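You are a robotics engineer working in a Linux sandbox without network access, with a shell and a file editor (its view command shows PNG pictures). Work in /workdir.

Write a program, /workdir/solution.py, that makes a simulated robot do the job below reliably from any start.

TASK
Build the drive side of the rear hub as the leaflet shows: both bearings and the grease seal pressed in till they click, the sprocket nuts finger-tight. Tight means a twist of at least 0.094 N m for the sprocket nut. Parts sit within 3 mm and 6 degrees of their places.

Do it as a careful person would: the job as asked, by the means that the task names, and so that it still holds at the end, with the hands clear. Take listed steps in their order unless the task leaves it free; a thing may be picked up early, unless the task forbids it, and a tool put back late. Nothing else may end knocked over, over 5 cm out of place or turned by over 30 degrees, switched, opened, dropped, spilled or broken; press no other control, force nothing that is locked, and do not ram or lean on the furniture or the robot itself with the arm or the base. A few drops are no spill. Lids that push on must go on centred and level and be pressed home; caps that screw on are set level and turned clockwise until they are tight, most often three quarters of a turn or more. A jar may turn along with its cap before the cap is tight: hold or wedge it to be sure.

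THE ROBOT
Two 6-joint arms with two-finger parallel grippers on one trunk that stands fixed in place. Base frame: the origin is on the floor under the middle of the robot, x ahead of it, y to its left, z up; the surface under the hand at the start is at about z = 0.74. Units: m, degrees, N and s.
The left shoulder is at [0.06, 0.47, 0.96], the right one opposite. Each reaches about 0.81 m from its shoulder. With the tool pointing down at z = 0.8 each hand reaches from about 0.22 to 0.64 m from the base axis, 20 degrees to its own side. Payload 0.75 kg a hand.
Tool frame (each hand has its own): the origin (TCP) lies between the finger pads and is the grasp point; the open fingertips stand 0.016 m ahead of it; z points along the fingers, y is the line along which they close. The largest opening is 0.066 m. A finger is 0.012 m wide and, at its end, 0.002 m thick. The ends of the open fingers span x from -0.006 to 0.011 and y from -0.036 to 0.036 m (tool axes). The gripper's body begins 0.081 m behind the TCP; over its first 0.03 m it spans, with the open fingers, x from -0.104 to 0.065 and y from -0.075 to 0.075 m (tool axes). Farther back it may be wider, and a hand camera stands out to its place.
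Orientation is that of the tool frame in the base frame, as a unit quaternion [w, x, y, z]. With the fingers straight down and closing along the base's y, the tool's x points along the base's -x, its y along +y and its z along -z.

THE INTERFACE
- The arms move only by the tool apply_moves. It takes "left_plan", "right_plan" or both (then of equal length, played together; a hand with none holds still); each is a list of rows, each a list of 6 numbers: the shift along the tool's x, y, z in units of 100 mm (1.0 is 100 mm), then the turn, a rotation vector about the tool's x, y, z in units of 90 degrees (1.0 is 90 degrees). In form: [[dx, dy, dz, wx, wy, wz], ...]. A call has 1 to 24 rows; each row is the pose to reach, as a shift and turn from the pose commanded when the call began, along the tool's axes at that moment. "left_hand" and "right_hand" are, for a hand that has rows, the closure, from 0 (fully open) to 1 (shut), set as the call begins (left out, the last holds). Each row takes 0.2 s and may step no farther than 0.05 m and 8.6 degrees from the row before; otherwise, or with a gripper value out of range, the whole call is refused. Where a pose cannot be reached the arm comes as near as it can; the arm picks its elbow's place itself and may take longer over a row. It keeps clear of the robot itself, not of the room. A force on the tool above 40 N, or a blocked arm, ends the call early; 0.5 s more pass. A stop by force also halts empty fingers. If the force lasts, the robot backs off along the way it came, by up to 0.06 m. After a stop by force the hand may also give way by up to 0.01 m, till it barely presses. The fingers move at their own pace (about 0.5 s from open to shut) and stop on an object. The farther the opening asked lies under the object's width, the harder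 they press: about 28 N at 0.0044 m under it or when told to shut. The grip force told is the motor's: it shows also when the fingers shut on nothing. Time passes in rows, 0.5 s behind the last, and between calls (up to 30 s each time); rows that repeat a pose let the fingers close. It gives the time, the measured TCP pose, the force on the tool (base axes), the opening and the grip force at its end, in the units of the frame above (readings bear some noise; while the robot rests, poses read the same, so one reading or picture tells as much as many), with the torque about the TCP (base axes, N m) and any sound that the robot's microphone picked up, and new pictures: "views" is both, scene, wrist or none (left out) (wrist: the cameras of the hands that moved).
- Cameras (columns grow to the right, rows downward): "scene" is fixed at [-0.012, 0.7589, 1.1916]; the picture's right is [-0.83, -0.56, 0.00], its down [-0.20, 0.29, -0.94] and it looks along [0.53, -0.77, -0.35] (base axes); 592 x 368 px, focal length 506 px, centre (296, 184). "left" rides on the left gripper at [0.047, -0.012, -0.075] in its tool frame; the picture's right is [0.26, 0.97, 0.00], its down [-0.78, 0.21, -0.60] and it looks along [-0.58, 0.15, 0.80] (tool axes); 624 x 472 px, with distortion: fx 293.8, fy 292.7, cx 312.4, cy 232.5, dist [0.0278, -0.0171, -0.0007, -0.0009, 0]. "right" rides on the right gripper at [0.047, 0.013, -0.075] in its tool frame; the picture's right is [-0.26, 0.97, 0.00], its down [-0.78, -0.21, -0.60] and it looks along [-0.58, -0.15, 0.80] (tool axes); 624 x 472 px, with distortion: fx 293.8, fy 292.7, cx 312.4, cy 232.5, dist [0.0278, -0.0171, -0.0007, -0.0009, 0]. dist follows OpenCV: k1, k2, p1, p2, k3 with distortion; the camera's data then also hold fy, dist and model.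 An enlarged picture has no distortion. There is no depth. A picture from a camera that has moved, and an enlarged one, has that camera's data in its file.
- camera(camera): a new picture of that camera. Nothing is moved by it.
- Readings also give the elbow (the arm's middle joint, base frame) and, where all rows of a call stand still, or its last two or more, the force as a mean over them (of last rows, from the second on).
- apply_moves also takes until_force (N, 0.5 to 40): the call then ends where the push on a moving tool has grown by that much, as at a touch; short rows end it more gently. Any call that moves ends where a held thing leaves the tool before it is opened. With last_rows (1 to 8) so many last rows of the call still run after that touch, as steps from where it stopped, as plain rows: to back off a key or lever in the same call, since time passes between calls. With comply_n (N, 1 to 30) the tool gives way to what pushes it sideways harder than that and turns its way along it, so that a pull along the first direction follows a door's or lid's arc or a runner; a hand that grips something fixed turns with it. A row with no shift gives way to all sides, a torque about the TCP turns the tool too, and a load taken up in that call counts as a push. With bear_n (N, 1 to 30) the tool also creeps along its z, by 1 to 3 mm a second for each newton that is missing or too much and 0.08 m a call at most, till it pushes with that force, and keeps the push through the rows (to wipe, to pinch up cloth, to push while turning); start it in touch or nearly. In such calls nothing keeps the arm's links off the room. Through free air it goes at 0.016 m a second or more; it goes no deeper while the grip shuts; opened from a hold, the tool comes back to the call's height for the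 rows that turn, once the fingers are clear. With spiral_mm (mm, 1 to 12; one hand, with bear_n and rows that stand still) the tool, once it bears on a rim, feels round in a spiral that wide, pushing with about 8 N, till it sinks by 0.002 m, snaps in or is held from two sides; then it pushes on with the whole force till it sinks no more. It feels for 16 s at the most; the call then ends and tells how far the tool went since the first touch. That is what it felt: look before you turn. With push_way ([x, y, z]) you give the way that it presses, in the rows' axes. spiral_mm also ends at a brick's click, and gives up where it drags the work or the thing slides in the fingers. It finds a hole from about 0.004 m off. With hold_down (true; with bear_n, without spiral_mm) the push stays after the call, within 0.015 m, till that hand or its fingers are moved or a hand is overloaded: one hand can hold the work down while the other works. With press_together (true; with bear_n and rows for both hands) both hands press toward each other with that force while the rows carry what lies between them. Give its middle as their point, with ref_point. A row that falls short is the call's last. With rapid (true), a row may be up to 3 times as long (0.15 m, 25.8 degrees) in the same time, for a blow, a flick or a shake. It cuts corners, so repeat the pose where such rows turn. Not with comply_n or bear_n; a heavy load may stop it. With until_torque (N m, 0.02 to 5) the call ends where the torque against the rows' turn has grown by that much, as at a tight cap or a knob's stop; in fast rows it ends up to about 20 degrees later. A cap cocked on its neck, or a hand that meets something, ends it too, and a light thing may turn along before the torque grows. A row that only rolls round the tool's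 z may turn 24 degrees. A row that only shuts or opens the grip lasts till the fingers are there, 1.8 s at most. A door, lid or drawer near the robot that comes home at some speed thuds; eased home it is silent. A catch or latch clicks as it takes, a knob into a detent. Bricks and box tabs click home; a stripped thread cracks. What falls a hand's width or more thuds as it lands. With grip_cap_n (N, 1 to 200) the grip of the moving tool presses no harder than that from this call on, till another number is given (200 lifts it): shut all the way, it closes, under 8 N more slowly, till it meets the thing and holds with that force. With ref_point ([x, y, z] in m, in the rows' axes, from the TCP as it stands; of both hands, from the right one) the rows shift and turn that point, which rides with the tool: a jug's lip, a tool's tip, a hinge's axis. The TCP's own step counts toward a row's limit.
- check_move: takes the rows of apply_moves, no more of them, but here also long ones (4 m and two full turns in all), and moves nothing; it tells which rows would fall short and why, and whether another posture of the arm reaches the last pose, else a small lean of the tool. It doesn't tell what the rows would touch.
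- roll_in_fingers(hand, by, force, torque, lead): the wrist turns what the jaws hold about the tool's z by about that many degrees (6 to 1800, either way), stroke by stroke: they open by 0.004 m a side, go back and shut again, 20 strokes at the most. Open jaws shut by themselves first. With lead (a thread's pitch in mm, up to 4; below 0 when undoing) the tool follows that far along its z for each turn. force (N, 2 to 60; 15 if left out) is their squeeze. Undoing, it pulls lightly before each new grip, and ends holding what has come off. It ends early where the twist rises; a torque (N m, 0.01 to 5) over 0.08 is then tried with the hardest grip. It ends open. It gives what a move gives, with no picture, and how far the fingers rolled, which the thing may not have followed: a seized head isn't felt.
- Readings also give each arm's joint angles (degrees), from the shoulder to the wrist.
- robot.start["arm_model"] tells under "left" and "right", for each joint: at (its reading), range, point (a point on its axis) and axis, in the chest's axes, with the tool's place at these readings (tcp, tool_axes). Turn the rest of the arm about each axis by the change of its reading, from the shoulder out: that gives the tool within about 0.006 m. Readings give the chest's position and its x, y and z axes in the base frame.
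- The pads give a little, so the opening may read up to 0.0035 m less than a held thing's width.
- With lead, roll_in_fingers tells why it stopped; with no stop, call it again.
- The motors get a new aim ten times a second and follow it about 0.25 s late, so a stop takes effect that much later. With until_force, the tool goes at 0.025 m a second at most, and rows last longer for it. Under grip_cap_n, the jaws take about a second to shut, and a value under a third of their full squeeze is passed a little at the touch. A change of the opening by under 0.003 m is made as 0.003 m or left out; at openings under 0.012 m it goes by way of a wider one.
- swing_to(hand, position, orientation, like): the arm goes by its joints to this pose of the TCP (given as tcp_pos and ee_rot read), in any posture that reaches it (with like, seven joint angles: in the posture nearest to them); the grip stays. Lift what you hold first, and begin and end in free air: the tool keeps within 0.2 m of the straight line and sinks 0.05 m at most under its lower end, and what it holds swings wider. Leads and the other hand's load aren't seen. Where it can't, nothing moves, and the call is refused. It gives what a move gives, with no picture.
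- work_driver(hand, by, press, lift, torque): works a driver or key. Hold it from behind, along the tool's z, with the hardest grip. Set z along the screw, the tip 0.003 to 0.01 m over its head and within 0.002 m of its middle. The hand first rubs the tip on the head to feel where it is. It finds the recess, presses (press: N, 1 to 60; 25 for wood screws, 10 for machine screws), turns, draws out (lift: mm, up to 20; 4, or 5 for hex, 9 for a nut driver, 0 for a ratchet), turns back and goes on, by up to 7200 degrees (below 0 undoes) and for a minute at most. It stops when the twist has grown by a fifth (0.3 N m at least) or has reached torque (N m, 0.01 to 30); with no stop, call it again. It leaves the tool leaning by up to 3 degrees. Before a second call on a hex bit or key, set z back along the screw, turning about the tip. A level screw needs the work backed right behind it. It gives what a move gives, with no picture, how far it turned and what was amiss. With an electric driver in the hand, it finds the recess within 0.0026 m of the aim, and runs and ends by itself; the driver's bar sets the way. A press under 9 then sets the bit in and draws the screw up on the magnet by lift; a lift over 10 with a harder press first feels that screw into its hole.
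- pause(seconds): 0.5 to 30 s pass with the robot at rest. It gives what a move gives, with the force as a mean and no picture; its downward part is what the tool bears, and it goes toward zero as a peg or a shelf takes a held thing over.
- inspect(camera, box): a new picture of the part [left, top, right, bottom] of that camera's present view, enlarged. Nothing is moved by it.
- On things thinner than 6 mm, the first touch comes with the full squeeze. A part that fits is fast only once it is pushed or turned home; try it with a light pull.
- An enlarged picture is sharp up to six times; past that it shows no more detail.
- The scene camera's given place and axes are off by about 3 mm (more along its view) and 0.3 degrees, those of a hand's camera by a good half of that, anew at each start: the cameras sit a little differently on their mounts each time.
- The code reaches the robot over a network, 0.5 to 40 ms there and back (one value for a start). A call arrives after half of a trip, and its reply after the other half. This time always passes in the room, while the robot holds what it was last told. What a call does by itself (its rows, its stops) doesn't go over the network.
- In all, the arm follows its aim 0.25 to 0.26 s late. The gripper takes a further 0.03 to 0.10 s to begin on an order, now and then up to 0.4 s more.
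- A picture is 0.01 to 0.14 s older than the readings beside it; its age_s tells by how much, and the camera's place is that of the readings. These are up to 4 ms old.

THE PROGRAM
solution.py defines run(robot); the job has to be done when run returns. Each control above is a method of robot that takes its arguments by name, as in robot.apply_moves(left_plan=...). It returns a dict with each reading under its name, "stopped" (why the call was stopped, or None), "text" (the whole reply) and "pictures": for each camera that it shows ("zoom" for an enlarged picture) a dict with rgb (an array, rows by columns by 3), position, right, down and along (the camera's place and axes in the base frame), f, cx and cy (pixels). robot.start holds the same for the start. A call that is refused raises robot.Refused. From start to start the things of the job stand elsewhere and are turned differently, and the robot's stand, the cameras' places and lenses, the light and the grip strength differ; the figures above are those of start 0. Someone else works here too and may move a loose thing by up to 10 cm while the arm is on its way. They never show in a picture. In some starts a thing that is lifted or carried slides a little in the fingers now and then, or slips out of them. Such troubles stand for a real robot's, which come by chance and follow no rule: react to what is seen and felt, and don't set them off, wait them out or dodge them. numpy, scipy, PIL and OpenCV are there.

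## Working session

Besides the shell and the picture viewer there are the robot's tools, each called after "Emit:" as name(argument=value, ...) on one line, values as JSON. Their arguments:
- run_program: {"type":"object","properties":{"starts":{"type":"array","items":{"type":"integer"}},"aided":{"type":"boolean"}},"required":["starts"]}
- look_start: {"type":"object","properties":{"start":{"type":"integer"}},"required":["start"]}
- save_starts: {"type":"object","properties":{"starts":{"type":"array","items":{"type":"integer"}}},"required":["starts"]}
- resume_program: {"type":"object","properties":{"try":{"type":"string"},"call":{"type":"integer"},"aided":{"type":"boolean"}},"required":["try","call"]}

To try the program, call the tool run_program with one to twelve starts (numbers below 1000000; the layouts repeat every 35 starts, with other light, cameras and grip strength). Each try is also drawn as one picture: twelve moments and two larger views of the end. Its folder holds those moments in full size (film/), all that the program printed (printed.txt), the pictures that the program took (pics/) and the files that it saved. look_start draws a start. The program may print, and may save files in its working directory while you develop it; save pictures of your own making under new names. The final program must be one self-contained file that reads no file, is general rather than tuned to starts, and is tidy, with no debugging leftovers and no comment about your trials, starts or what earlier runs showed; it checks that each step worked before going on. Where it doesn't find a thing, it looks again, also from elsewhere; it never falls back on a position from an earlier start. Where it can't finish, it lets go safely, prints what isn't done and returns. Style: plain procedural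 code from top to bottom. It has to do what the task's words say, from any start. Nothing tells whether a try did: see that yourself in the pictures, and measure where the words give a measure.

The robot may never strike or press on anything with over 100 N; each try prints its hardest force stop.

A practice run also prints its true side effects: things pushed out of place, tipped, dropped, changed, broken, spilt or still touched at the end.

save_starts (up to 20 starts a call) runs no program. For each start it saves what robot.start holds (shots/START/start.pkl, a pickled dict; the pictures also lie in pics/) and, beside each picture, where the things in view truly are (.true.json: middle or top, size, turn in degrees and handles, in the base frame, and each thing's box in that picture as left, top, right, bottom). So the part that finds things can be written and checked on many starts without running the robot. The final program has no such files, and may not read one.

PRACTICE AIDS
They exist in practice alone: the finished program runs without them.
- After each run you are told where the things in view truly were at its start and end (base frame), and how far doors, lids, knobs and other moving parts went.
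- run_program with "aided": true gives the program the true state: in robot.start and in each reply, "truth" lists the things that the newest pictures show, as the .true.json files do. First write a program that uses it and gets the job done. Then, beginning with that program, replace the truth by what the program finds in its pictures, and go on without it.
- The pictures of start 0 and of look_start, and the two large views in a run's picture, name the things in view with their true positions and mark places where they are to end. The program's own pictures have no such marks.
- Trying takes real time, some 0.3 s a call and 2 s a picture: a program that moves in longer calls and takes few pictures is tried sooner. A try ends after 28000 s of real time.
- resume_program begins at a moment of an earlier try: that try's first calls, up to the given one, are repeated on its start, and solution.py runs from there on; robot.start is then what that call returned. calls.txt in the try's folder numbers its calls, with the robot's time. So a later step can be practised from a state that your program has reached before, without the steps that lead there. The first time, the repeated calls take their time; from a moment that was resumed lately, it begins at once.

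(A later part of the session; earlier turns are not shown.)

View /workdir/pics/m.png

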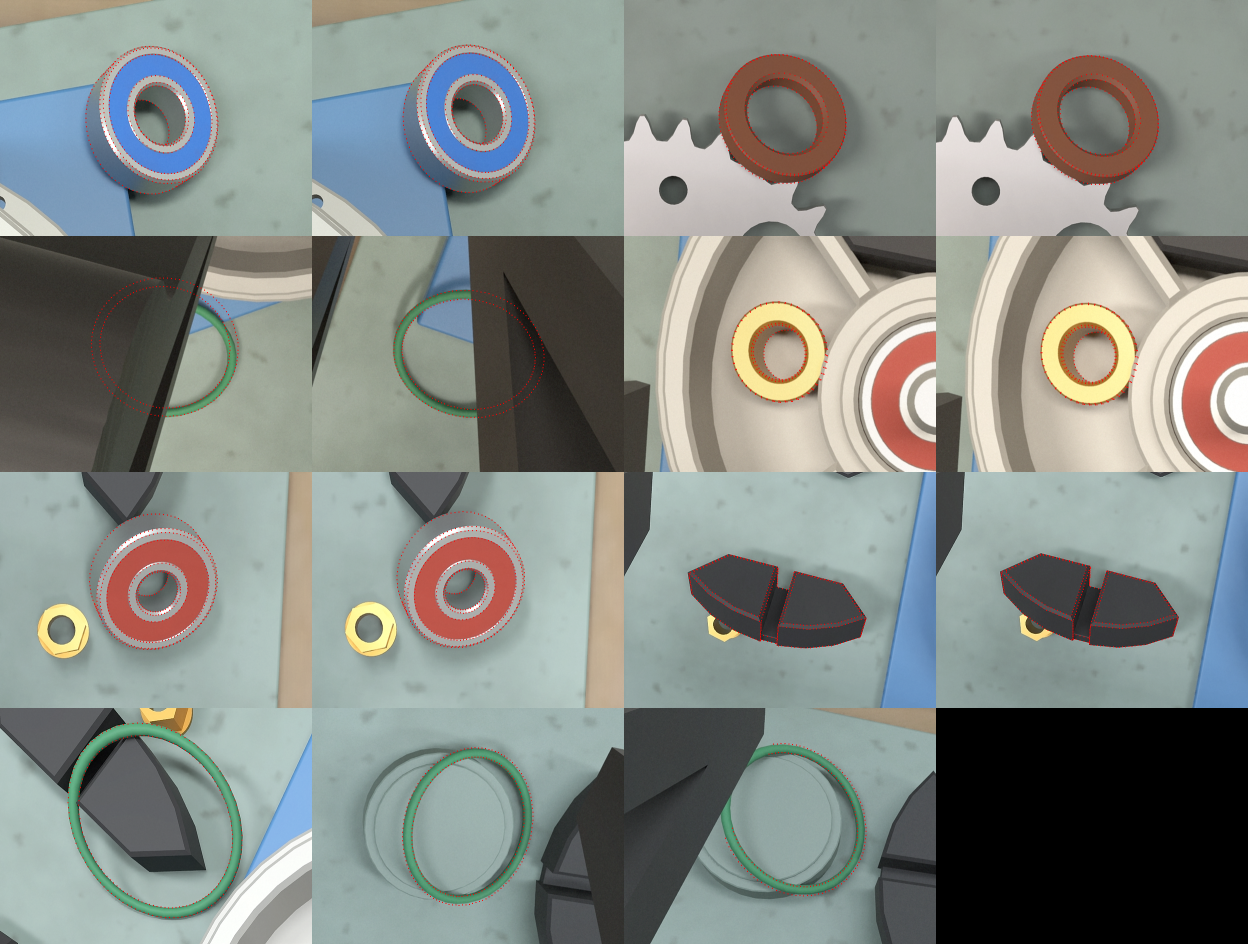

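```bash
cd /workdir; ls; wc -l src/*.py; cat build.py; cat head.txt; cat dev/sol_full.py; cat dev/xl.py; cat dev/seq.py
```

```text
__pycache__
build.py
dev
head.txt
pics
runs
shots
solution.py
src
src_068
src_069
start0
tools_view.py
   101 src/10_geometry.py
   192 src/20_shapes.py
    42 src/30_hand_shape.py
   189 src/40_vision.py
    83 src/45_parts.py
    80 src/50_arm.py
   311 src/60_motion.py
   168 src/70_looking.py
   316 src/72_finding.py
   255 src/75_planning.py
   427 src/80_handling.py
   141 src/85_nuts.py
   205 src/90_job.py
  2510 total
import glob,sys
head=open('head.txt').read()
body=''.join(l for f in sorted(glob.glob('src/*.py')) for l in open(f) if not l.rstrip().endswith('#D'))
open(sys.argv[1] if len(sys.argv)>1 else 'solution.py','w').write(head+body)
"""Builds the drive side of a rear hub with two soft arms and their hand cameras.

The hub is found first and serves to learn the errors of both arms. The loose parts are found by colour and outline.
Each is then measured where it lies, in the hand and at its seat, and is looked at again once it has been let go."""

import sys; sys.path.insert(0,'/workdir/dev')
from seq import *
def run(robot): full(robot)
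"""exploration helpers on top of src"""
from dv import *
import dv
NAMES={'distance tube':'tube','hub bearing':'hub bearing','cush rubber':'rubber','sealing ring':'O-ring','flanged sleeve':'sleeve','sprocket carrier':'carrier','carrier bearing':'carrier bearing','grease seal':'seal','axle collar':'collar','rear sprocket':'sprocket','sprocket nut':'nut','bearing driver':'driver'}
U6=np.r_[[MM]*3,[DEG]*3]
def save_view(view,name,**extra):
    Image.fromarray(view.rgb).save(name+'.png')
    pickle.dump(dict(pose=view.pose,focal=view.focal,centre=view.centre,lens=view.lens,tool=view.tool,gap=view.gap,hand=view.arm.hand,joints=view.joints,mount=view.arm.mount,told=view.arm.told_mount,**extra),open(name+'.pkl','wb'))
def report():
    for a in cell.arms:
        if a.sightings:
            M=np.array([step_between(ORIGIN,tool_of(a,j)@a.mount@s) for j,s,f in a.sightings])
            print(a.hand,len(M),'res',np.round(M.std(0)/U6,2))
def hub_truth(truth):
    return np.r_[np.array([t for t in truth if t['name']=='sealing ring'][0]['centre'][:2])-[.07,.3],.749]
def save_cell(name):
    r=cell.robot; del cell.robot
    pickle.dump(vars(cell),open(name+'.cell','wb')); cell.robot=r
class Counting:
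    def __init__(s,robot,n=0): s.r=robot; s.n=n; s.start=robot.start; s.Refused=robot.Refused; s.last=robot.start
    def snap(s,name):
        s.n+=1; Image.fromarray(np.asarray(s.r.camera(camera='scene')['pictures']['scene']['rgb'])).save(name+'.png')
    def __getattr__(s,k):
        f=getattr(s.r,k)
        def g(**a):
            s.n+=1; r=f(**a)
            if 'truth' in r or 'time_s' in r and 'truth' not in s.last: s.last=r
            extra=[l for l in r.get('text','').split('\n') if not any(l.startswith(p) for p in ('time_s','left_','right_','left joints','right joints','chest','picture','zoom','camera','stops so far'))and l.strip()]
            if (extra or r.get('stopped')) and k not in('inspect','camera'):
                print('  !!',s.n,k,r.get('stopped') or ' | '.join(extra)[:160])
                if r.get('stopped') and 'left the tool' not in r['stopped'] or any('thud' in l for l in extra):
                    fr=sys._getframe(1); st=[]
                    while fr and len(st)<7: st.append(fr.f_code.co_name); fr=fr.f_back
                    h='left' if 'left_plan' in a else 'right'
                    print('     at',st[2:],h,r[h+'_tcp_pos'],r[h+'_joint angles'],r[h+'_wrist_force'],r[h+'_finger_gap'])
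                    s.snap(f'stop{s.n}')
            return r
        return g
def restore(robot,path):
    vars(cell).update(pickle.load(open('/workdir/runs/'+path+'.cell','rb'))); cell.robot=robot
    if not hasattr(cell,'clicks'): cell.clicks=0
    if not hasattr(cell,'bumps'): cell.bumps=0
    if not hasattr(cell,'mishaps'): cell.mishaps=[]
    for a in cell.arms: a.read_mount=None
# ---- tracing of the src functions
LOG=SimpleNamespace(n=0,fits=True,t0=time.time(),draw=True)
def r1(v,u=MM): return np.round(np.asarray(v)/u,1).tolist()
def trace():
    look0,fit0,settle0,grip0=dv.look,dv.fit,dv.settle,dv.grip
    def fit(views,solids,pose,firm,*a,**k):
        f=fit0(views,solids,pose,firm,*a,**k); nm=[n for n,K in KINDS.items() if K.solids is solids]; nm=nm[0] if nm else 'hub'
        if LOG.fits and sys._getframe(1).f_code.co_name in LOG.callers:
            LOG.n+=1; d=step_between(pose,f.pose); v=views
            (print if LOG.loud else LOG.quiet)(f'  f{LOG.n:03d} {sys._getframe(1).f_code.co_name} {nm} share {f.share:.2f} n{f.count} d {r1(d[:3])} {r1(d[3:],DEG)}')
            if LOG.draw:
                Image.fromarray(overlay(v,[(solids,f.pose,a[0] if a else ())],dot=1)).save(f'f{LOG.n:03d}.png'); save_view(v,f'v{LOG.n:03d}',kind=nm,guess=pose,found=f.pose)
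        return f
    def settle(arm,goal,point=(0,0,.012),*a,**k):
        n=cell.robot.n; m0=miss_of(arm,goal,point); ok=settle0(arm,goal,point,*a,**k); m=miss_of(arm,goal,point)
        if LOG.settles: print(f'  settle {r1(m0[:3])} -> {r1(m[:3])} {r1(m[3:],DEG)} in {cell.robot.n-n}',ok)
        return ok
    def grip(arm,gap,*a,**k):
        r=grip0(arm,gap,*a,**k)
        if LOG.grips: print(f'  grip {gap/MM:.1f} -> {arm.gap/MM:.1f}')
        return r
    dv.fit,dv.settle,dv.grip=fit,settle,grip; globals().update(fit=fit,settle=settle,grip=grip)
LOG.callers={'see_resting','see_held','register','run','see_placed','<listcomp>','best_fit'}; LOG.settles=LOG.grips=True; LOG.loud=False; LOG.quiet=lambda s: open('fits.txt','a').write(s+'\n')
def truth_now(name,H):
    return [(r1(np.array(t['centre'])-H),t['tilt'],t['yaw']) for t in cell.robot.last['truth'] if NAMES.get(t['name'])==name]
def checkpoint(name):
    cell.calls=cell.robot.n; save_cell(name); print('CHECKPOINT',name,cell.robot.n)
from tp import *
from dv import goals_for
import xl
def begin(robot,path,truthrun=None,n=None):
    restore(Counting(robot,0),path); cell.robot.n=n or cell.calls; trace(); prepare_grips(); LOG.settles=LOG.grips=False
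    if truthrun:
        T,cell.H=pickle.load(open(f'/workdir/runs/{truthrun}/truth.pkl','rb')); cell.things=things_from_truth(T,cell.H)
    if not any(t.kind=='hub' for t in cell.things): cell.hub=SimpleNamespace(kind='hub',pose=ORIGIN,placed=True); cell.things.append(cell.hub)
def peek(arm,kind,r=.07):
    LOG.n+=1; save_view(dv.look(arm,UP*.09,r),f'f{LOG.n:03d}'); print(f'  f{LOG.n:03d} now',truth_now(kind,cell.H))
def steps(a,b):
    for k in range(a,b):
        s=SEATS[k]; t0=time.time(); ok=dv.fit_part(s)
        print('DONE' if ok else 'FAILED',s.kind,[t for t in truth_now(s.kind,cell.H) if abs(t[0][0])<60 and abs(t[0][1])<60],f'{time.time()-t0:.0f}s'); checkpoint(f's{k}')
        if not ok: return False
    return True
def scene_zoom(point,name,half=50):
    v=view_of(cell.robot.start['pictures']['scene']) if 'scene' in cell.robot.start.get('pictures',{}) else getattr(LOG,'scene',None) or view_of(cell.robot.camera(camera='scene')['pictures']['scene'])
    LOG.scene=v; u=pixels_of(v,point+cell.H); w,h=half,half*368/592
    Image.fromarray(np.asarray(cell.robot.inspect(camera='scene',box=[round(u[0]-w),round(u[1]-h),round(u[0]+w),round(u[1]+h)])['pictures']['zoom']['rgb'])).save(name+'.png')
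def side_view(arm,point,name,r=.03):
    save_view(dv.look(arm,point,r),name)
def watch_grips(kind,r=.035):
    g0=dv.grip
    def grip(arm,gap,*a):
        def pk(tag):
            c=carry(tool_of(arm),TIP); LOG.n+=1; save_view(dv.look(arm,c,r),f'g{LOG.n:03d}'); scene_zoom(c,f'h{LOG.n:03d}')
            print(tag,LOG.n,r1(arm.gap),truth_now(kind,cell.H),r1(c))
        if gap==0: pk('open')
        g0(arm,gap,*a)
        if gap==0: pk('shut')
    dv.grip=grip
def watch(robot):
    """wrap the job's steps with reports and checkpoints"""
    fp,ts,fa=dv.fit_part,dv.take_stock,dv.find_again; T0=time.time(); cell.k=getattr(cell,'k',0)
    def clock(): return f"sim {cell.robot.last.get('time_s',0):.0f} real {time.time()-T0:.0f} call {cell.robot.n}"
    def fit_part(s):
        ok=fp(s); print('DONE' if ok else 'FAILED',s.kind,clock(),flush=True); cell.k+=1; cell.calls=cell.robot.n; save_cell(f's{cell.k-1}'); return ok
    def take_stock():
        ok=ts(); print('STOCK',ok,'missing',missing(),clock())
        print(' | '.join(f'{t.kind} {np.round(middle_of(t.kind,t.pose)/MM).astype(int).tolist()} t{angle_between(t.pose[:3,2],UP)/DEG:.0f} {t.share:.2f}' for t in cell.things[1:]),flush=True)
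        cell.calls=cell.robot.n; save_cell('stock'); return ok
    def find_again(t):
        old=list(cell.things); fa(t)
        print('   refound',[f'{x.kind} {r1(middle_of(x.kind,x.pose))} t{angle_between(x.pose[:3,2],UP)/DEG:.0f} {x.share:.2f}' for x in cell.things if not any(x is o for o in old)],clock(),flush=True)
    dv.fit_part,dv.take_stock,dv.find_again=fit_part,take_stock,find_again
import contextlib,resource,traceback
@contextlib.contextmanager
def quiet():
    t0=time.time()
    with open('log.txt','w',buffering=1) as f, contextlib.redirect_stdout(f):
        try: yield
        except Exception: traceback.print_exc(file=f)
    L=open('log.txt').read().splitlines()
    print(f"real {time.time()-t0:.0f} cpu {time.process_time():.0f} mem {resource.getrusage(resource.RUSAGE_SELF).ru_maxrss//1024} done {sum(l.startswith('DONE') for l in L)} |",L[-1][:150] if L else '')
def full(robot,seats=None):
  with quiet():
    r=Counting(robot); trace(); LOG.settles=LOG.grips=False; LOG.callers={'see_resting','see_held','register','see_placed','see_nut'}; watch(r)
    if seats is not None: dv.SEATS=seats
    dv.run(r)
def resume(robot,path,a,b):
  with quiet():
    begin(robot,path); cell.failures=getattr(cell,'failures',[]); LOG.callers={'see_resting','see_held','register','see_placed','see_nut'}; cell.k=a; watch(cell.robot)
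    for s in SEATS[a:b]:
        if not dv.fit_part(s): break
```

```bash
cd /workdir; cat src/10_geometry.py src/50_arm.py src/60_motion.py; cat dev/dv.py
```

```text
import itertools
import math
from types import SimpleNamespace

import cv2
import numpy as np
from scipy.spatial import KDTree
from scipy.spatial.transform import Rotation

MM = 0.001
DEG = math.pi / 180
UP = np.array([0.0, 0.0, 1.0])
ORIGIN = np.eye(4)


# ---------------------------------------------------------------- poses (4 x 4 matrices)

def unit(v):
    v = np.asarray(v, float)
    return v / (np.linalg.norm(v, axis=-1, keepdims=True) + 1e-12)


def turn(vector):
    return cv2.Rodrigues(np.array(vector, float))[0]


def spin(axis, angles):
    """Rotation matrices about the y (1) or z (2) axis, for any array of angles."""
    i, j = (2, 0) if axis == 1 else (0, 1)
    result = np.zeros(np.shape(angles) + (3, 3))
    result[..., axis, axis] = 1
    result[..., i, i] = result[..., j, j] = np.cos(angles)
    result[..., j, i] = np.sin(angles)
    result[..., i, j] = -result[..., j, i]
    return result


def turn_vector(rotation):
    return Rotation.from_matrix(rotation).as_rotvec()


def pose_of(position=(0, 0, 0), rotation=None):
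    pose = np.eye(4)
    pose[:3, 3] = position
    if rotation is not None:
        pose[:3, :3] = rotation
    return pose


def inverse(pose):
    return pose_of(-pose[:3, :3].T @ pose[:3, 3], pose[:3, :3].T)


def carry(pose, points):
    return np.asarray(points) @ pose[:3, :3].T + pose[:3, 3]


def shifted(pose, shift):
    return pose_of(pose[:3, 3] + shift, pose[:3, :3])


def nudged(pose, step):
    """The pose shifted by step[:3] and turned about its own origin by step[3:], in outer axes."""
    return pose_of(pose[:3, 3] + step[:3], turn(step[3:]) @ pose[:3, :3])


def step_between(start, end):
    return np.r_[end[:3, 3] - start[:3, 3], turn_vector(end[:3, :3] @ start[:3, :3].T)]


def turn_onto(a, b):
    """The smallest rotation that takes direction a to direction b."""
    axis = np.cross(a, b)
    if np.linalg.norm(axis) < 1e-9:
        axis = np.cross(a, [0.6, 0.8, 0.1])
    return turn(unit(axis) * angle_between(a, b))


def angle_between(a, b):
    return math.atan2(np.linalg.norm(np.cross(a, b)), float(np.dot(a, b)))


def wrapped(angle, period=2 * math.pi):
    return (angle + period / 2) % period - period / 2


def heading(angle):
    return np.array([math.cos(angle), math.sin(angle), 0.0])


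def bearing_of(vector):
    return math.atan2(vector[1], vector[0])


def cross_matrix(v):
    return np.array([[0, -v[2], v[1]], [v[2], 0, -v[0]], [-v[1], v[0], 0]])


def lever(offset):
    """Takes a shift and turn about one point to the same motion about another that lies `offset` away."""
    return np.block([[np.eye(3), -cross_matrix(offset)], [np.zeros((3, 3)), np.eye(3)]])


# ---------------------------------------------------------------- the arms' geometry
# An arm has two chains: `told` gives poses as the robot reads them, and `true` gives them in the frame of the
# work, whose origin lies on the tray under the hub's spindle.

HANDS = ("left", "right")
LOW_JOINTS = np.array([-120, -60, 12, -165, 14, -166]) * DEG
HIGH_JOINTS = np.array([120, 82.5, 150, 165, 121, 166]) * DEG


def links_of(chain, joints):
    """Elbow, wrist, tool pose and joint axes. The joints are waist, shoulder, elbow, forearm, wrist and hand."""
    waist, shoulder, elbow, forearm, wrist, hand = np.moveaxis(joints + chain.offsets, -1, 0)
    plane = chain.axes @ spin(2, waist)
    upper, lower = plane @ spin(1, shoulder), plane @ spin(1, shoulder + elbow)
    rolled = lower @ spin(2, forearm)
    tool = np.zeros(plane.shape[:-2] + (4, 4))
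    tool[..., :3, :3] = rolled @ spin(1, wrist) @ spin(2, hand)
    at_elbow = chain.shoulder + chain.lengths[0] * upper[..., 2]
    at_wrist = at_elbow + chain.lengths[1] * lower[..., 2]
    tool[..., :3, 3] = at_wrist + chain.lengths[2] * tool[..., :3, 2]
    tool[..., 3, 3] = 1
    axes = np.stack([plane[..., 2], plane[..., 1], plane[..., 1], lower[..., 2], rolled[..., 1], tool[..., :3, 2]], -2)
    return at_elbow, at_wrist, tool, axes


def tool_at(chain, joints):
    return links_of(chain, joints)[2]


def jacobian(chain, joints, point=None):
    """Shift (of the TCP or another point of the hand) and turn per turn of each joint."""
    elbow, wrist, tool, axes = links_of(chain, joints)
    pivots = np.array([chain.shoulder, chain.shoulder, elbow, wrist, wrist, wrist])
    return np.c_[np.cross(axes, (tool[:3, 3] if point is None else point) - pivots), axes].T


def joints_for(chain, tools):
    """The joint angles for any array of tool poses; out of reach they leave the joints' ranges."""
    upper, lower, hand = chain.lengths
    reach = (tools[..., :3, 3] - hand * tools[..., :3, 2] - chain.shoulder) @ chain.axes
    waist = np.arctan2(reach[..., 1], reach[..., 0])
    elbow = np.arccos(np.clip(((reach ** 2).sum(-1) - upper ** 2 - lower ** 2) / (2 * upper * lower), -1, 1))
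    shoulder = (np.arctan2(np.hypot(reach[..., 0], reach[..., 1]), reach[..., 2])
                - np.arctan2(lower * np.sin(elbow), upper + lower * np.cos(elbow)))
    rest = np.swapaxes(chain.axes @ spin(2, waist) @ spin(1, shoulder + elbow), -1, -2) @ tools[..., :3, :3]
    return np.stack([waist, shoulder, elbow, np.arctan2(rest[..., 1, 2], rest[..., 0, 2]),
                     np.arccos(np.clip(rest[..., 2, 2], -1, 1)), np.arctan2(rest[..., 2, 1], -rest[..., 2, 0])],
                    -1) - chain.offsets


def joint_margin(joints):
    """How far the joints are from their ends; a degree at the shoulder, with its long lever, counts for more."""
    return (np.minimum(joints - LOW_JOINTS, HIGH_JOINTS - joints) * [1, 3, 1, 1, 1, 1]).min(-1)


def read_pose(reply, hand):
    w, x, y, z = reply[hand + "_ee_rot"]
    return pose_of(reply[hand + "_tcp_pos"], Rotation.from_quat([x, y, z, w]).as_matrix())


def new_arm(start, hand):
    model = start["arm_model"][hand]
    points = np.array(model["point"] + [model["tcp"]])[[1, 3, 5, 7]] + start["chest position"]
    told = SimpleNamespace(axes=np.eye(3), shoulder=points[0], offsets=np.zeros(6),
                           lengths=np.linalg.norm(np.diff(points, axis=0), axis=1))
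    joints = joints_for(told, pose_of(points[-1], Rotation.from_matrix(np.array(model["tool_axes"]).T).as_matrix()))
    signs = np.sign((links_of(told, joints)[3] * np.delete(model["axis"], 2, 0)).sum(1))
    return SimpleNamespace(hand=hand, told=told, true=SimpleNamespace(**vars(told)), signs=signs,
                           zeros=joints - signs * np.delete(model["at"], 2) * DEG)


def read_joints(arm, reply):
    """The joint angles, refined by the finer reading of the tool's pose."""
    joints = arm.zeros + arm.signs * np.delete(reply[arm.hand + "_joint angles"], 2) * DEG
    weights = np.r_[np.ones(3) / (0.1 * MM), np.ones(3) / (0.05 * DEG)]
    slopes = jacobian(arm.told, joints) * weights[:, None]
    miss = step_between(tool_at(arm.told, joints), read_pose(reply, arm.hand)) * weights
    return joints + np.linalg.solve(slopes.T @ slopes + np.eye(6) / (0.035 * DEG) ** 2, slopes.T @ miss)


# ---------------------------------------------------------------- moving a soft arm

WIDEST = 66 * MM
STIFFNESS = np.array([0.75, 4.6, 3.96, 0.18, 0.65, 0.18]) / DEG
LEAST_STEP = np.array([0.1, 0.25, 0.3, 0.35, 0.27, 0.2]) * DEG
STALL = 2.16 * DEG
cell = SimpleNamespace()


def command(name, **arguments):
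    reply = getattr(cell.robot, name)(**arguments)
    take_readings(reply)
    return reply


def take_readings(reply):
    for arm in cell.arms:
        arm.joints, arm.read_mount = read_joints(arm, reply), None
        arm.gap = reply[arm.hand + "_finger_gap"]
        arm.wrench = np.r_[reply[arm.hand + "_wrist_force"], reply[arm.hand + "_wrist_torque"]]
        if reply["stopped"] and arm.hand in reply["stopped"]:
            arm.aim, arm.astray = read_pose(reply, arm.hand), True
        elif arm.hand + " hand out of reach" in reply["text"]:
            arm.aim, arm.astray = tool_at(arm.told, arm.joints - dead_band(arm, arm.joints)[0]), True
    cell.bumps += "force" in (reply["stopped"] or "")
    cell.clicks += any(line.startswith("heard") and ("snap" in line or "click" in line)
                       for line in reply["text"].splitlines())


def tool_of(arm, joints=None):
    """Where the tool truly is at these readings of the joints."""
    return tool_at(arm.true, arm.joints if joints is None else joints)


def dead_band(arm, joints):
    """Middle and half width of the band in which each joint rests off its aim, from its sag and its friction."""
    elbow, wrist, tool, _ = links_of(arm.told, joints)
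    load = -0.9 * sum(jacobian(arm.told, joints, point)[2] * (np.arange(6) < count) for point, count in (
        ((arm.told.shoulder + elbow) / 2, 2), ((elbow + wrist) / 2, 3), (wrist + 0.08 * tool[:3, 2], 6)))
    middle = np.array([0, 1.55, 0.9, 9.8, 1.3, 0]) * load * DEG
    if arm.held:
        weight = KINDS[arm.held.kind].mass * 9.81
        middle -= weight * jacobian(arm.told, joints, (tool @ arm.grasp)[:3, 3])[2] / STIFFNESS
    return middle + arm.bias, np.array([0.16, 0.2 + 0.5 * abs(middle[1]) / DEG, 0.36, 0.17, 0.19, 0.15]) * DEG


def strain_on(arm, joints, thing):
    """The shoulder's sag under the arm and a held thing. It rises ever slower as that nears STALL, and then no more."""
    elbow, wrist, tool, axes = links_of(arm.told, joints)
    elbow, wrist, tcp = (np.cross(point - arm.told.shoulder, axes[..., 1, :])[..., 2]
                         for point in (elbow, wrist, tool[..., :3, 3]))
    return 1.4 * DEG * (elbow + 1.1 * wrist + 0.4 * tcp) + (KINDS[thing.kind].mass if thing else 0) * 9.81 * tcp / STIFFNESS[1]


def paced(arm, path):
    """The path with steps put in where the shoulder has to rise slowly. Where it can't rise, a small rise is left out,
    and with a larger one there is no path."""
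    steps = [arm.joints]
    for joints in path:
        last, spare = steps[-1], STALL - strain_on(arm, steps[-1], arm.held)
        rise = max(0.0, last[1] - joints[1])
        if spare < 0 and rise > 2 * DEG:
            return []
        joints = joints + np.eye(6)[1] * rise * (spare < 0)
        steps += list(np.linspace(last, joints, 2 + int((last[1] - joints[1]).clip(0) / max(4 * spare, 0.3 * DEG)))[1:])
    return steps[1:]


def rubs_hard(arm, joints):
    """Whether, under a heavy part, the friction of shoulder and elbow against each other would read as a force that
    comes near to stopping the arm."""
    torques = dead_band(arm, joints)[1] * STIFFNESS
    force = (torques[1] + 1.6 * torques[2]) / (arm.told.lengths[0] * math.sin(joints[2]))
    return bool(arm.held) and KINDS[arm.held.kind].mass > 0.2 and force > 31


def staggered(arm, path):
    """The path with shoulder and elbow moving in turn, the rising one first, where they would rub too hard."""
    steps = [arm.joints]
    for joints in path:
        move = joints - steps[-1]
        if move[1] * move[2] < 0 and rubs_hard(arm, joints):
            count = math.ceil(np.abs(move[1:3]).min() / (1.2 * DEG))
            for stair in np.linspace(steps[-1], joints, count + 1)[1:]:
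                steps += [stair - np.r_[0, move[1:3].clip(0), 0, 0, 0] / count, stair]
        else:
            steps.append(joints)
    return steps[1:]


def spaced(arm, corners, pace):
    """Joint angles along a path, about `pace` apart at the tool; the first corner is left out."""
    path = []
    for start, end in zip(corners, corners[1:]):
        tools = tool_at(arm.told, start + np.linspace(0, 1, 9)[:, None] * (end - start))
        steps = np.array([step_between(a, b) for a, b in zip(tools, tools[1:])]) * 8
        count = math.ceil(max(np.linalg.norm(steps[:, :3], axis=1).max() / pace, 1e-3,
                              np.linalg.norm(steps[:, 3:], axis=1).max() / (7.8 * DEG)))
        path += [start + (end - start) * (k + 1) / count for k in range(count)]
    return path


def play(arm, aims, **options):
    """Send joint aims as rows, rounded as the robot rounds them, which keeps its aim known. Tells whether they all
    ran. A warning that the held part is gone doesn't end the move, as a soft part also sets it off."""
    aims, warnings = list(aims), 0
    while aims:
        aims = spaced(arm, [joints_for(arm.told, arm.aim)] + aims, 46 * MM)
        part, aims, rows = np.array(aims[:24]), aims[24:], []
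        for step in inverse(arm.aim) @ tool_at(arm.told, part):
            twist = np.round(turn_vector(step[:3, :3]) / (90 * DEG), 3)
            rotation = turn(twist * 90 * DEG)
            shift = np.round((step[:3, 3] + arm.told.lengths[2] * (rotation[:, 2] - step[:3, 2])) * 10, 3)
            rows.append(shift.tolist() + twist.tolist())
        arm.aim = arm.aim @ pose_of(shift / 10, rotation)
        reply = command("apply_moves", views="none", **{arm.hand + "_plan": rows}, **options)
        if "out of reach" in reply["text"]:
            return False
        if reply["stopped"]:
            warnings += 1
            if "left the tool" not in reply["stopped"] or warnings > 3:
                return False
            cell.mishaps.append(carry(tool_of(arm), TIP))
            aims = list(part[effort(arm, part + dead_band(arm, arm.joints)[0]).argmin():]) + aims
    return True


def follow(arm, path, free=True, load=0.0, **options):
    """Take the joints along a path of readings, leading each through its dead band and by the give that a load
    (joint torques) causes. In free air, learn where the bands lie."""
    path, aims, previous = staggered(arm, paced(arm, path)) if free else paced(arm, path), [], arm.joints
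    lead = joints_for(arm.told, arm.aim) - arm.joints + dead_band(arm, arm.joints)[0]
    for joints in path:
        middle, half = dead_band(arm, joints)
        way = (joints - previous) / (0.03 * DEG)
        lead = np.clip(lead, -half, half)
        lead = lead + np.minimum(np.abs(way), 1) * (np.sign(way) * half - lead)
        if free and lead[1] * lead[2] < 0 and rubs_hard(arm, joints):
            lead[1 + np.abs(way[1:3]).argmin()] = 0.0
        aims.append(joints - middle + lead + load / STIFFNESS)
        before, previous = previous, joints
    done = bool(aims) and play(arm, aims, **options)
    if done and free:
        middle, half = dead_band(arm, arm.joints)
        lag, moved = arm.joints - joints_for(arm.told, arm.aim) - middle, arm.joints - before
        slid = (np.abs(moved) > 0.4 * LEAST_STEP) & ((len(path) == 1) | (moved * way > 0) & (np.abs(way) > 1))
        arm.bias = arm.bias + 0.45 * (lag - np.where(slid, -np.sign(moved) * half, np.clip(lag, -half, half)))
    return done


def miss_of(arm, goal, point):
    tool = tool_of(arm)
    return np.r_[carry(goal, point) - carry(tool, point), turn_vector(goal[:3, :3] @ tool[:3, :3].T)]


def correction(arm, goal, point):
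    """Joint steps that mend a small miss. A joint sticks and then jumps, so as few as will do are used."""
    weights = 1 / np.r_[0.4 * MM, 0.4 * MM, 0.8 * MM, [0.6 * DEG] * 3]
    slopes = jacobian(arm.true, arm.joints, carry(tool_of(arm), point)) * weights[:, None]
    miss, choices = miss_of(arm, goal, point) * weights, []
    stalled = strain_on(arm, arm.joints, arm.held) > STALL
    for used in itertools.product((0, 1), repeat=6):
        chosen = slopes * used
        step = np.linalg.solve(chosen.T @ chosen + np.eye(6) / (2 * DEG) ** 2, chosen.T @ miss)
        step = np.sign(step) * np.maximum(np.abs(step), 0.8 * LEAST_STEP) * used
        if not (stalled and step[1] < 0):
            choices.append((((miss - slopes @ step) ** 2).sum() + ((0.35 * chosen * LEAST_STEP) ** 2).sum(), step))
    return min(choices, key=lambda choice: choice[0])[1]


def settle(arm, goal, point=(0, 0, 0.012), aside=0.7 * MM, along=1.2 * MM, about=1.5 * DEG, tries=8):
    """Close in on a pose until a point of the tool is within `aside` across and `along` in height, and the tool is
    turned about the vertical by less than `about`."""
    for attempt in range(tries + 1):
        miss, slack = miss_of(arm, goal, point), 1 + 0.06 * attempt
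        if (np.hypot(*miss[:2]) < aside * slack and abs(miss[2]) < along * slack and abs(miss[5]) < about * slack
                and np.linalg.norm(miss[3:]) < 1.5 * DEG):
            return True
        step = correction(arm, goal, point)
        step /= max(1.0, np.abs(step).max() / (6 * DEG))
        joints = np.clip(arm.joints + step, LOW_JOINTS - 3 * DEG, HIGH_JOINTS + np.array([3, 0, 3, 3, 3, 3]) * DEG)
        if attempt == tries or not follow(arm, [joints]):
            return False


def within_reach(arm, tool):
    """Joint readings for a pose, drawn in toward the shoulder if the arm is too short."""
    upper, lower, hand = arm.true.lengths
    reach = tool[:3, 3] - hand * tool[:3, 2] - arm.true.shoulder
    longest = upper ** 2 + lower ** 2 + 2 * upper * lower * math.cos(LOW_JOINTS[2] + arm.true.offsets[2])
    excess = max(0.0, math.hypot(*reach[:2]) - math.sqrt(longest - reach[2] ** 2))
    return np.clip(joints_for(arm.true, shifted(tool, -excess * heading(bearing_of(reach)))), LOW_JOINTS, HIGH_JOINTS)


def slide(arm, goal, pace=20 * MM, free=True, **options):
    """Move the tool in a straight line."""
    start = tool_of(arm)
    step = step_between(start, goal)
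    count = math.ceil(max(np.linalg.norm(step[:3]) / pace, np.linalg.norm(step[3:]) / (7 * DEG), 1e-3))
    path = [within_reach(arm, nudged(start, step * (k + 1) / count)) for k in range(count)]
    return follow(arm, path, free, **options)


def open_to(arm, gap):
    return {arm.hand + "_hand": float(np.clip(1 - gap / WIDEST, 0, 1))}


def grip(arm, gap, force=200):
    """Set the opening. With a capped force the jaws are slow, and get more time."""
    options = {arm.hand + "_plan": [[0] * 6], **open_to(arm, gap)}
    for _ in range(1 if force == 200 else 3):
        command("apply_moves", views="none", grip_cap_n=force, **options)


def off_trunk(arm, joints):
    """How far the hand's body is from the front of the robot's own trunk, taken as a plane that leans back."""
    reach = np.array([1, 0, 0.25]) @ tool_at(arm.told, joints)[:, :3]
    return (reach[:, :3] @ BODY_BALLS[:, :3].T + reach[:, 3:] - BODY_BALLS[:, 3]).min(1) - 0.386


def room_for(arm, joints, balls, bodies, enough=12 * MM, floor=True):
    """The clearance of the forearm and of balls that ride on the tool, for an array of joint readings."""
    if len(joints) > 60:
        return np.concatenate([room_for(arm, part, balls, bodies, enough, floor) for part in np.array_split(joints, 2)])
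    elbow, wrist, tools, _ = links_of(arm.true, joints)
    forearm = wrist[:, None] + np.array([0.15, 0.3, 0.45, 0.6])[:, None] * (elbow - wrist)[:, None]
    clouds = np.concatenate([balls[..., :3] @ np.swapaxes(tools[:, :3, :3], 1, 2) + tools[:, None, :3, 3], forearm], 1)
    radii = np.r_[balls.reshape((-1,) + balls.shape[-2:])[0, :, 3], [38 * MM] * 4]
    room = np.minimum(clearance(clouds, radii, bodies, enough), off_trunk(arm, joints))
    return np.minimum(room, (clouds[..., 2] - radii - floor_under(clouds, 1 * MM)).min(1)) if floor else room


def moving_balls(arm):
    balls = hand_cloud(arm.gap)
    if arm.held:
        points = carry(arm.grasp, KINDS[arm.held.kind].skin)
        balls = np.vstack([balls, np.c_[points, np.zeros(len(points))]])
    return balls


def raised(arm, path, rises):
    """The joint readings of a path with the tool so much higher."""
    return np.array([within_reach(arm, shifted(tool, UP * rise)) if abs(rise) > 0.1 * MM else joints
                     for joints, tool, rise in zip(path, tool_of(arm, path), rises)])


def low_levels(arm, path, levels, balls, bodies):
    """New levels for the lowest point of hand and part along a path, which keep low over the things there."""
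    lowest, left = np.full(len(path), 0.2), np.arange(1, len(path) - 1)
    lowest[[0, -1]] = levels[[0, -1]]
    for level in np.arange(26, 200, 12) * MM:
        if len(left):
            clear = room_for(arm, raised(arm, path[left], level - levels[left]), balls, bodies, 24 * MM) > 23 * MM
            lowest[left[clear]], left = level, left[~clear]
    places = tool_of(arm, path)[:, :2, 3]
    apart = np.linalg.norm(places[:, None] - places, axis=2)
    return (lowest - 1.5 * apart).max(1)


def route(arm, goal):
    """The corners of a path to these joint readings that leads over everything in between. A part is carried low, as
    it may be dropped, unless the arm has to lift it early."""
    balls, bodies = moving_balls(arm), obstacles(arm.held)
    needed = min(20 * MM, room_for(arm, np.array([arm.joints, goal]), balls, bodies, 20 * MM).min()) - 1 * MM
    straight = np.array([arm.joints] + spaced(arm, [arm.joints, goal], (25 if arm.held else 40) * MM))
    upward = tool_of(arm, straight)[:, 2]
    levels = (upward[:, :3] @ balls[:, :3].T + upward[:, 3:] - balls[:, 3]).min(1)
    choices = [np.maximum(levels, TABLE + level * MM) for level in (0, 50, 80, 120, 150, 180, 210, 240)]
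    if arm.held and strain_on(arm, straight, arm.held).max() < 0.85 * STALL:
        choices.insert(0, low_levels(arm, straight, levels, balls, bodies))
    for choice in choices:
        corners = [arm.joints, *raised(arm, straight, choice - levels), goal]
        corners = [joints for k, joints in enumerate(corners) if k == 0 or np.abs(joints - corners[k - 1]).max() > 1e-9]
        path = np.array(spaced(arm, corners, 15 * MM) + [goal])
        away = np.minimum(*(np.linalg.norm((tool_of(arm, path) - tool_of(arm, end))[:, :3, 3], axis=1)
                            for end in (arm.joints, goal)))
        if np.all(room_for(arm, path, balls, bodies, 20 * MM) > np.minimum(needed + 0.2 * away, 19 * MM)):
            break
    return corners


def travel(arm, goal, **options):
    """Take the arm to these joint readings; after a stop it rises and goes on slowly. Tells whether it got there."""
    arm.parked = False
    arm.bias = arm.bias * (arm.astray or np.abs(goal - arm.joints).max() < 20 * DEG)
    for pace in (42 * MM, 15 * MM):
        if follow(arm, spaced(arm, route(arm, goal), pace) + [goal], **options):
            return True
        slide(arm, shifted(tool_of(arm), UP * 25 * MM), pace=8 * MM)
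    return False


def park(arm):
    """Fold the arm away on its own side; a swing there also makes its aim known again."""
    joints = np.array([-8 * np.sign(arm.told.shoulder[1]), -8, 95, 0, 85, np.clip(arm.joints[5] / DEG, -150, 150)]) * DEG
    travel(arm, joints)
    arm.parked = True
    if arm.astray:
        tool = tool_at(arm.told, joints)
        position, (x, y, z, w) = np.round(tool[:3, 3], 3), np.round(Rotation.from_matrix(tool[:3, :3]).as_quat(), 3)
        command("swing_to", hand=arm.hand, position=position.tolist(), orientation=[float(v) for v in (w, x, y, z)])
        arm.aim = pose_of(position, Rotation.from_quat([x, y, z, w]).as_matrix())
        arm.bias, arm.astray = np.zeros(6), False


def take_turn(arm):
    for other in cell.arms:
        if other is not arm and not other.parked:
            park(other)
"""dev helpers: load the src modules into one namespace, draw overlays"""
import sys, glob, pickle, os, time, json
sys.path.insert(0,'/workdir'); sys.path.insert(0,'/workdir/dev')
from PIL import Image
from tools_view import mont
for _f in sorted(glob.glob('/workdir/src/*.py')):
    exec(compile(open(_f).read(),_f,'exec'),globals())
np.set_printoptions(precision=4, suppress=True, linewidth=200, legacy='1.25')
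def loadv(path):
    d=pickle.load(open(path+'.pkl','rb')); p=dict(d['pic']); p['rgb']=np.array(Image.open(path+'.png').convert('RGB'))
    v=view_of(p); v.state=d['state']; v.truth=d.get('truth'); return v
def overlay(view,items,scale=1,crop=None,gamma=0.8,dot=2):
    im=(255*(view.rgb/255.)**gamma).astype(np.uint8)
    o=np.zeros(2)
    if crop is not None:
        x0,y0,x1,y1=[int(c) for c in crop]; im=cv2.getRectSubPix(im,(x1-x0,y1-y0),((x0+x1-1)/2,(y0+y1-1)/2)); o=np.array([x0,y0])
    im=cv2.resize(im,None,fx=scale,fy=scale,interpolation=cv2.INTER_CUBIC)
    cols=[(255,0,0),(0,255,0),(0,255,255),(255,0,255),(255,255,0)]
    for k,it in enumerate(items):
        pts,tan=outline(view,it[0],it[1],it[2] if len(it)>2 else (),most=3000)
        for u in pixels_of(view,carry(it[1],pts)):
            x,y=(u-o+0.5)*scale-0.5
            if 0<=x<im.shape[1]-1 and 0<=y<im.shape[0]-1: im[int(round(y)):int(round(y))+dot,int(round(x)):int(round(x))+dot]=cols[k%5]
    return im
def tcp_of(state,hand):
    q=state[hand+'_ee_rot']; return pose_of(state[hand+'_tcp_pos'],Rotation.from_quat([q[1],q[2],q[3],q[0]]).as_matrix())
def loadw(path,mask=True):
    d=pickle.load(open(path+'.pkl','rb')); rgb=np.array(Image.open(path+'.png').convert('RGB'))
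    v=view_of(dict(rgb=rgb,right=[1,0,0],down=[0,1,0],along=[0,0,1],position=[0,0,0],f=1,cx=0,cy=0))
    for k,x in d.items(): setattr(v,k,x)
    if mask: mask_fingers(v,v.tool,v.gap)
    return v
def truth_of(start):
    T={}
    for c in ('scene','left','right'):
        for t in json.load(open(f'/workdir/shots/{start}/pics/000_{c}.true.json'))['things']: T[(t['name'],)+tuple(t['centre'])]=t
    return list(T.values())
```

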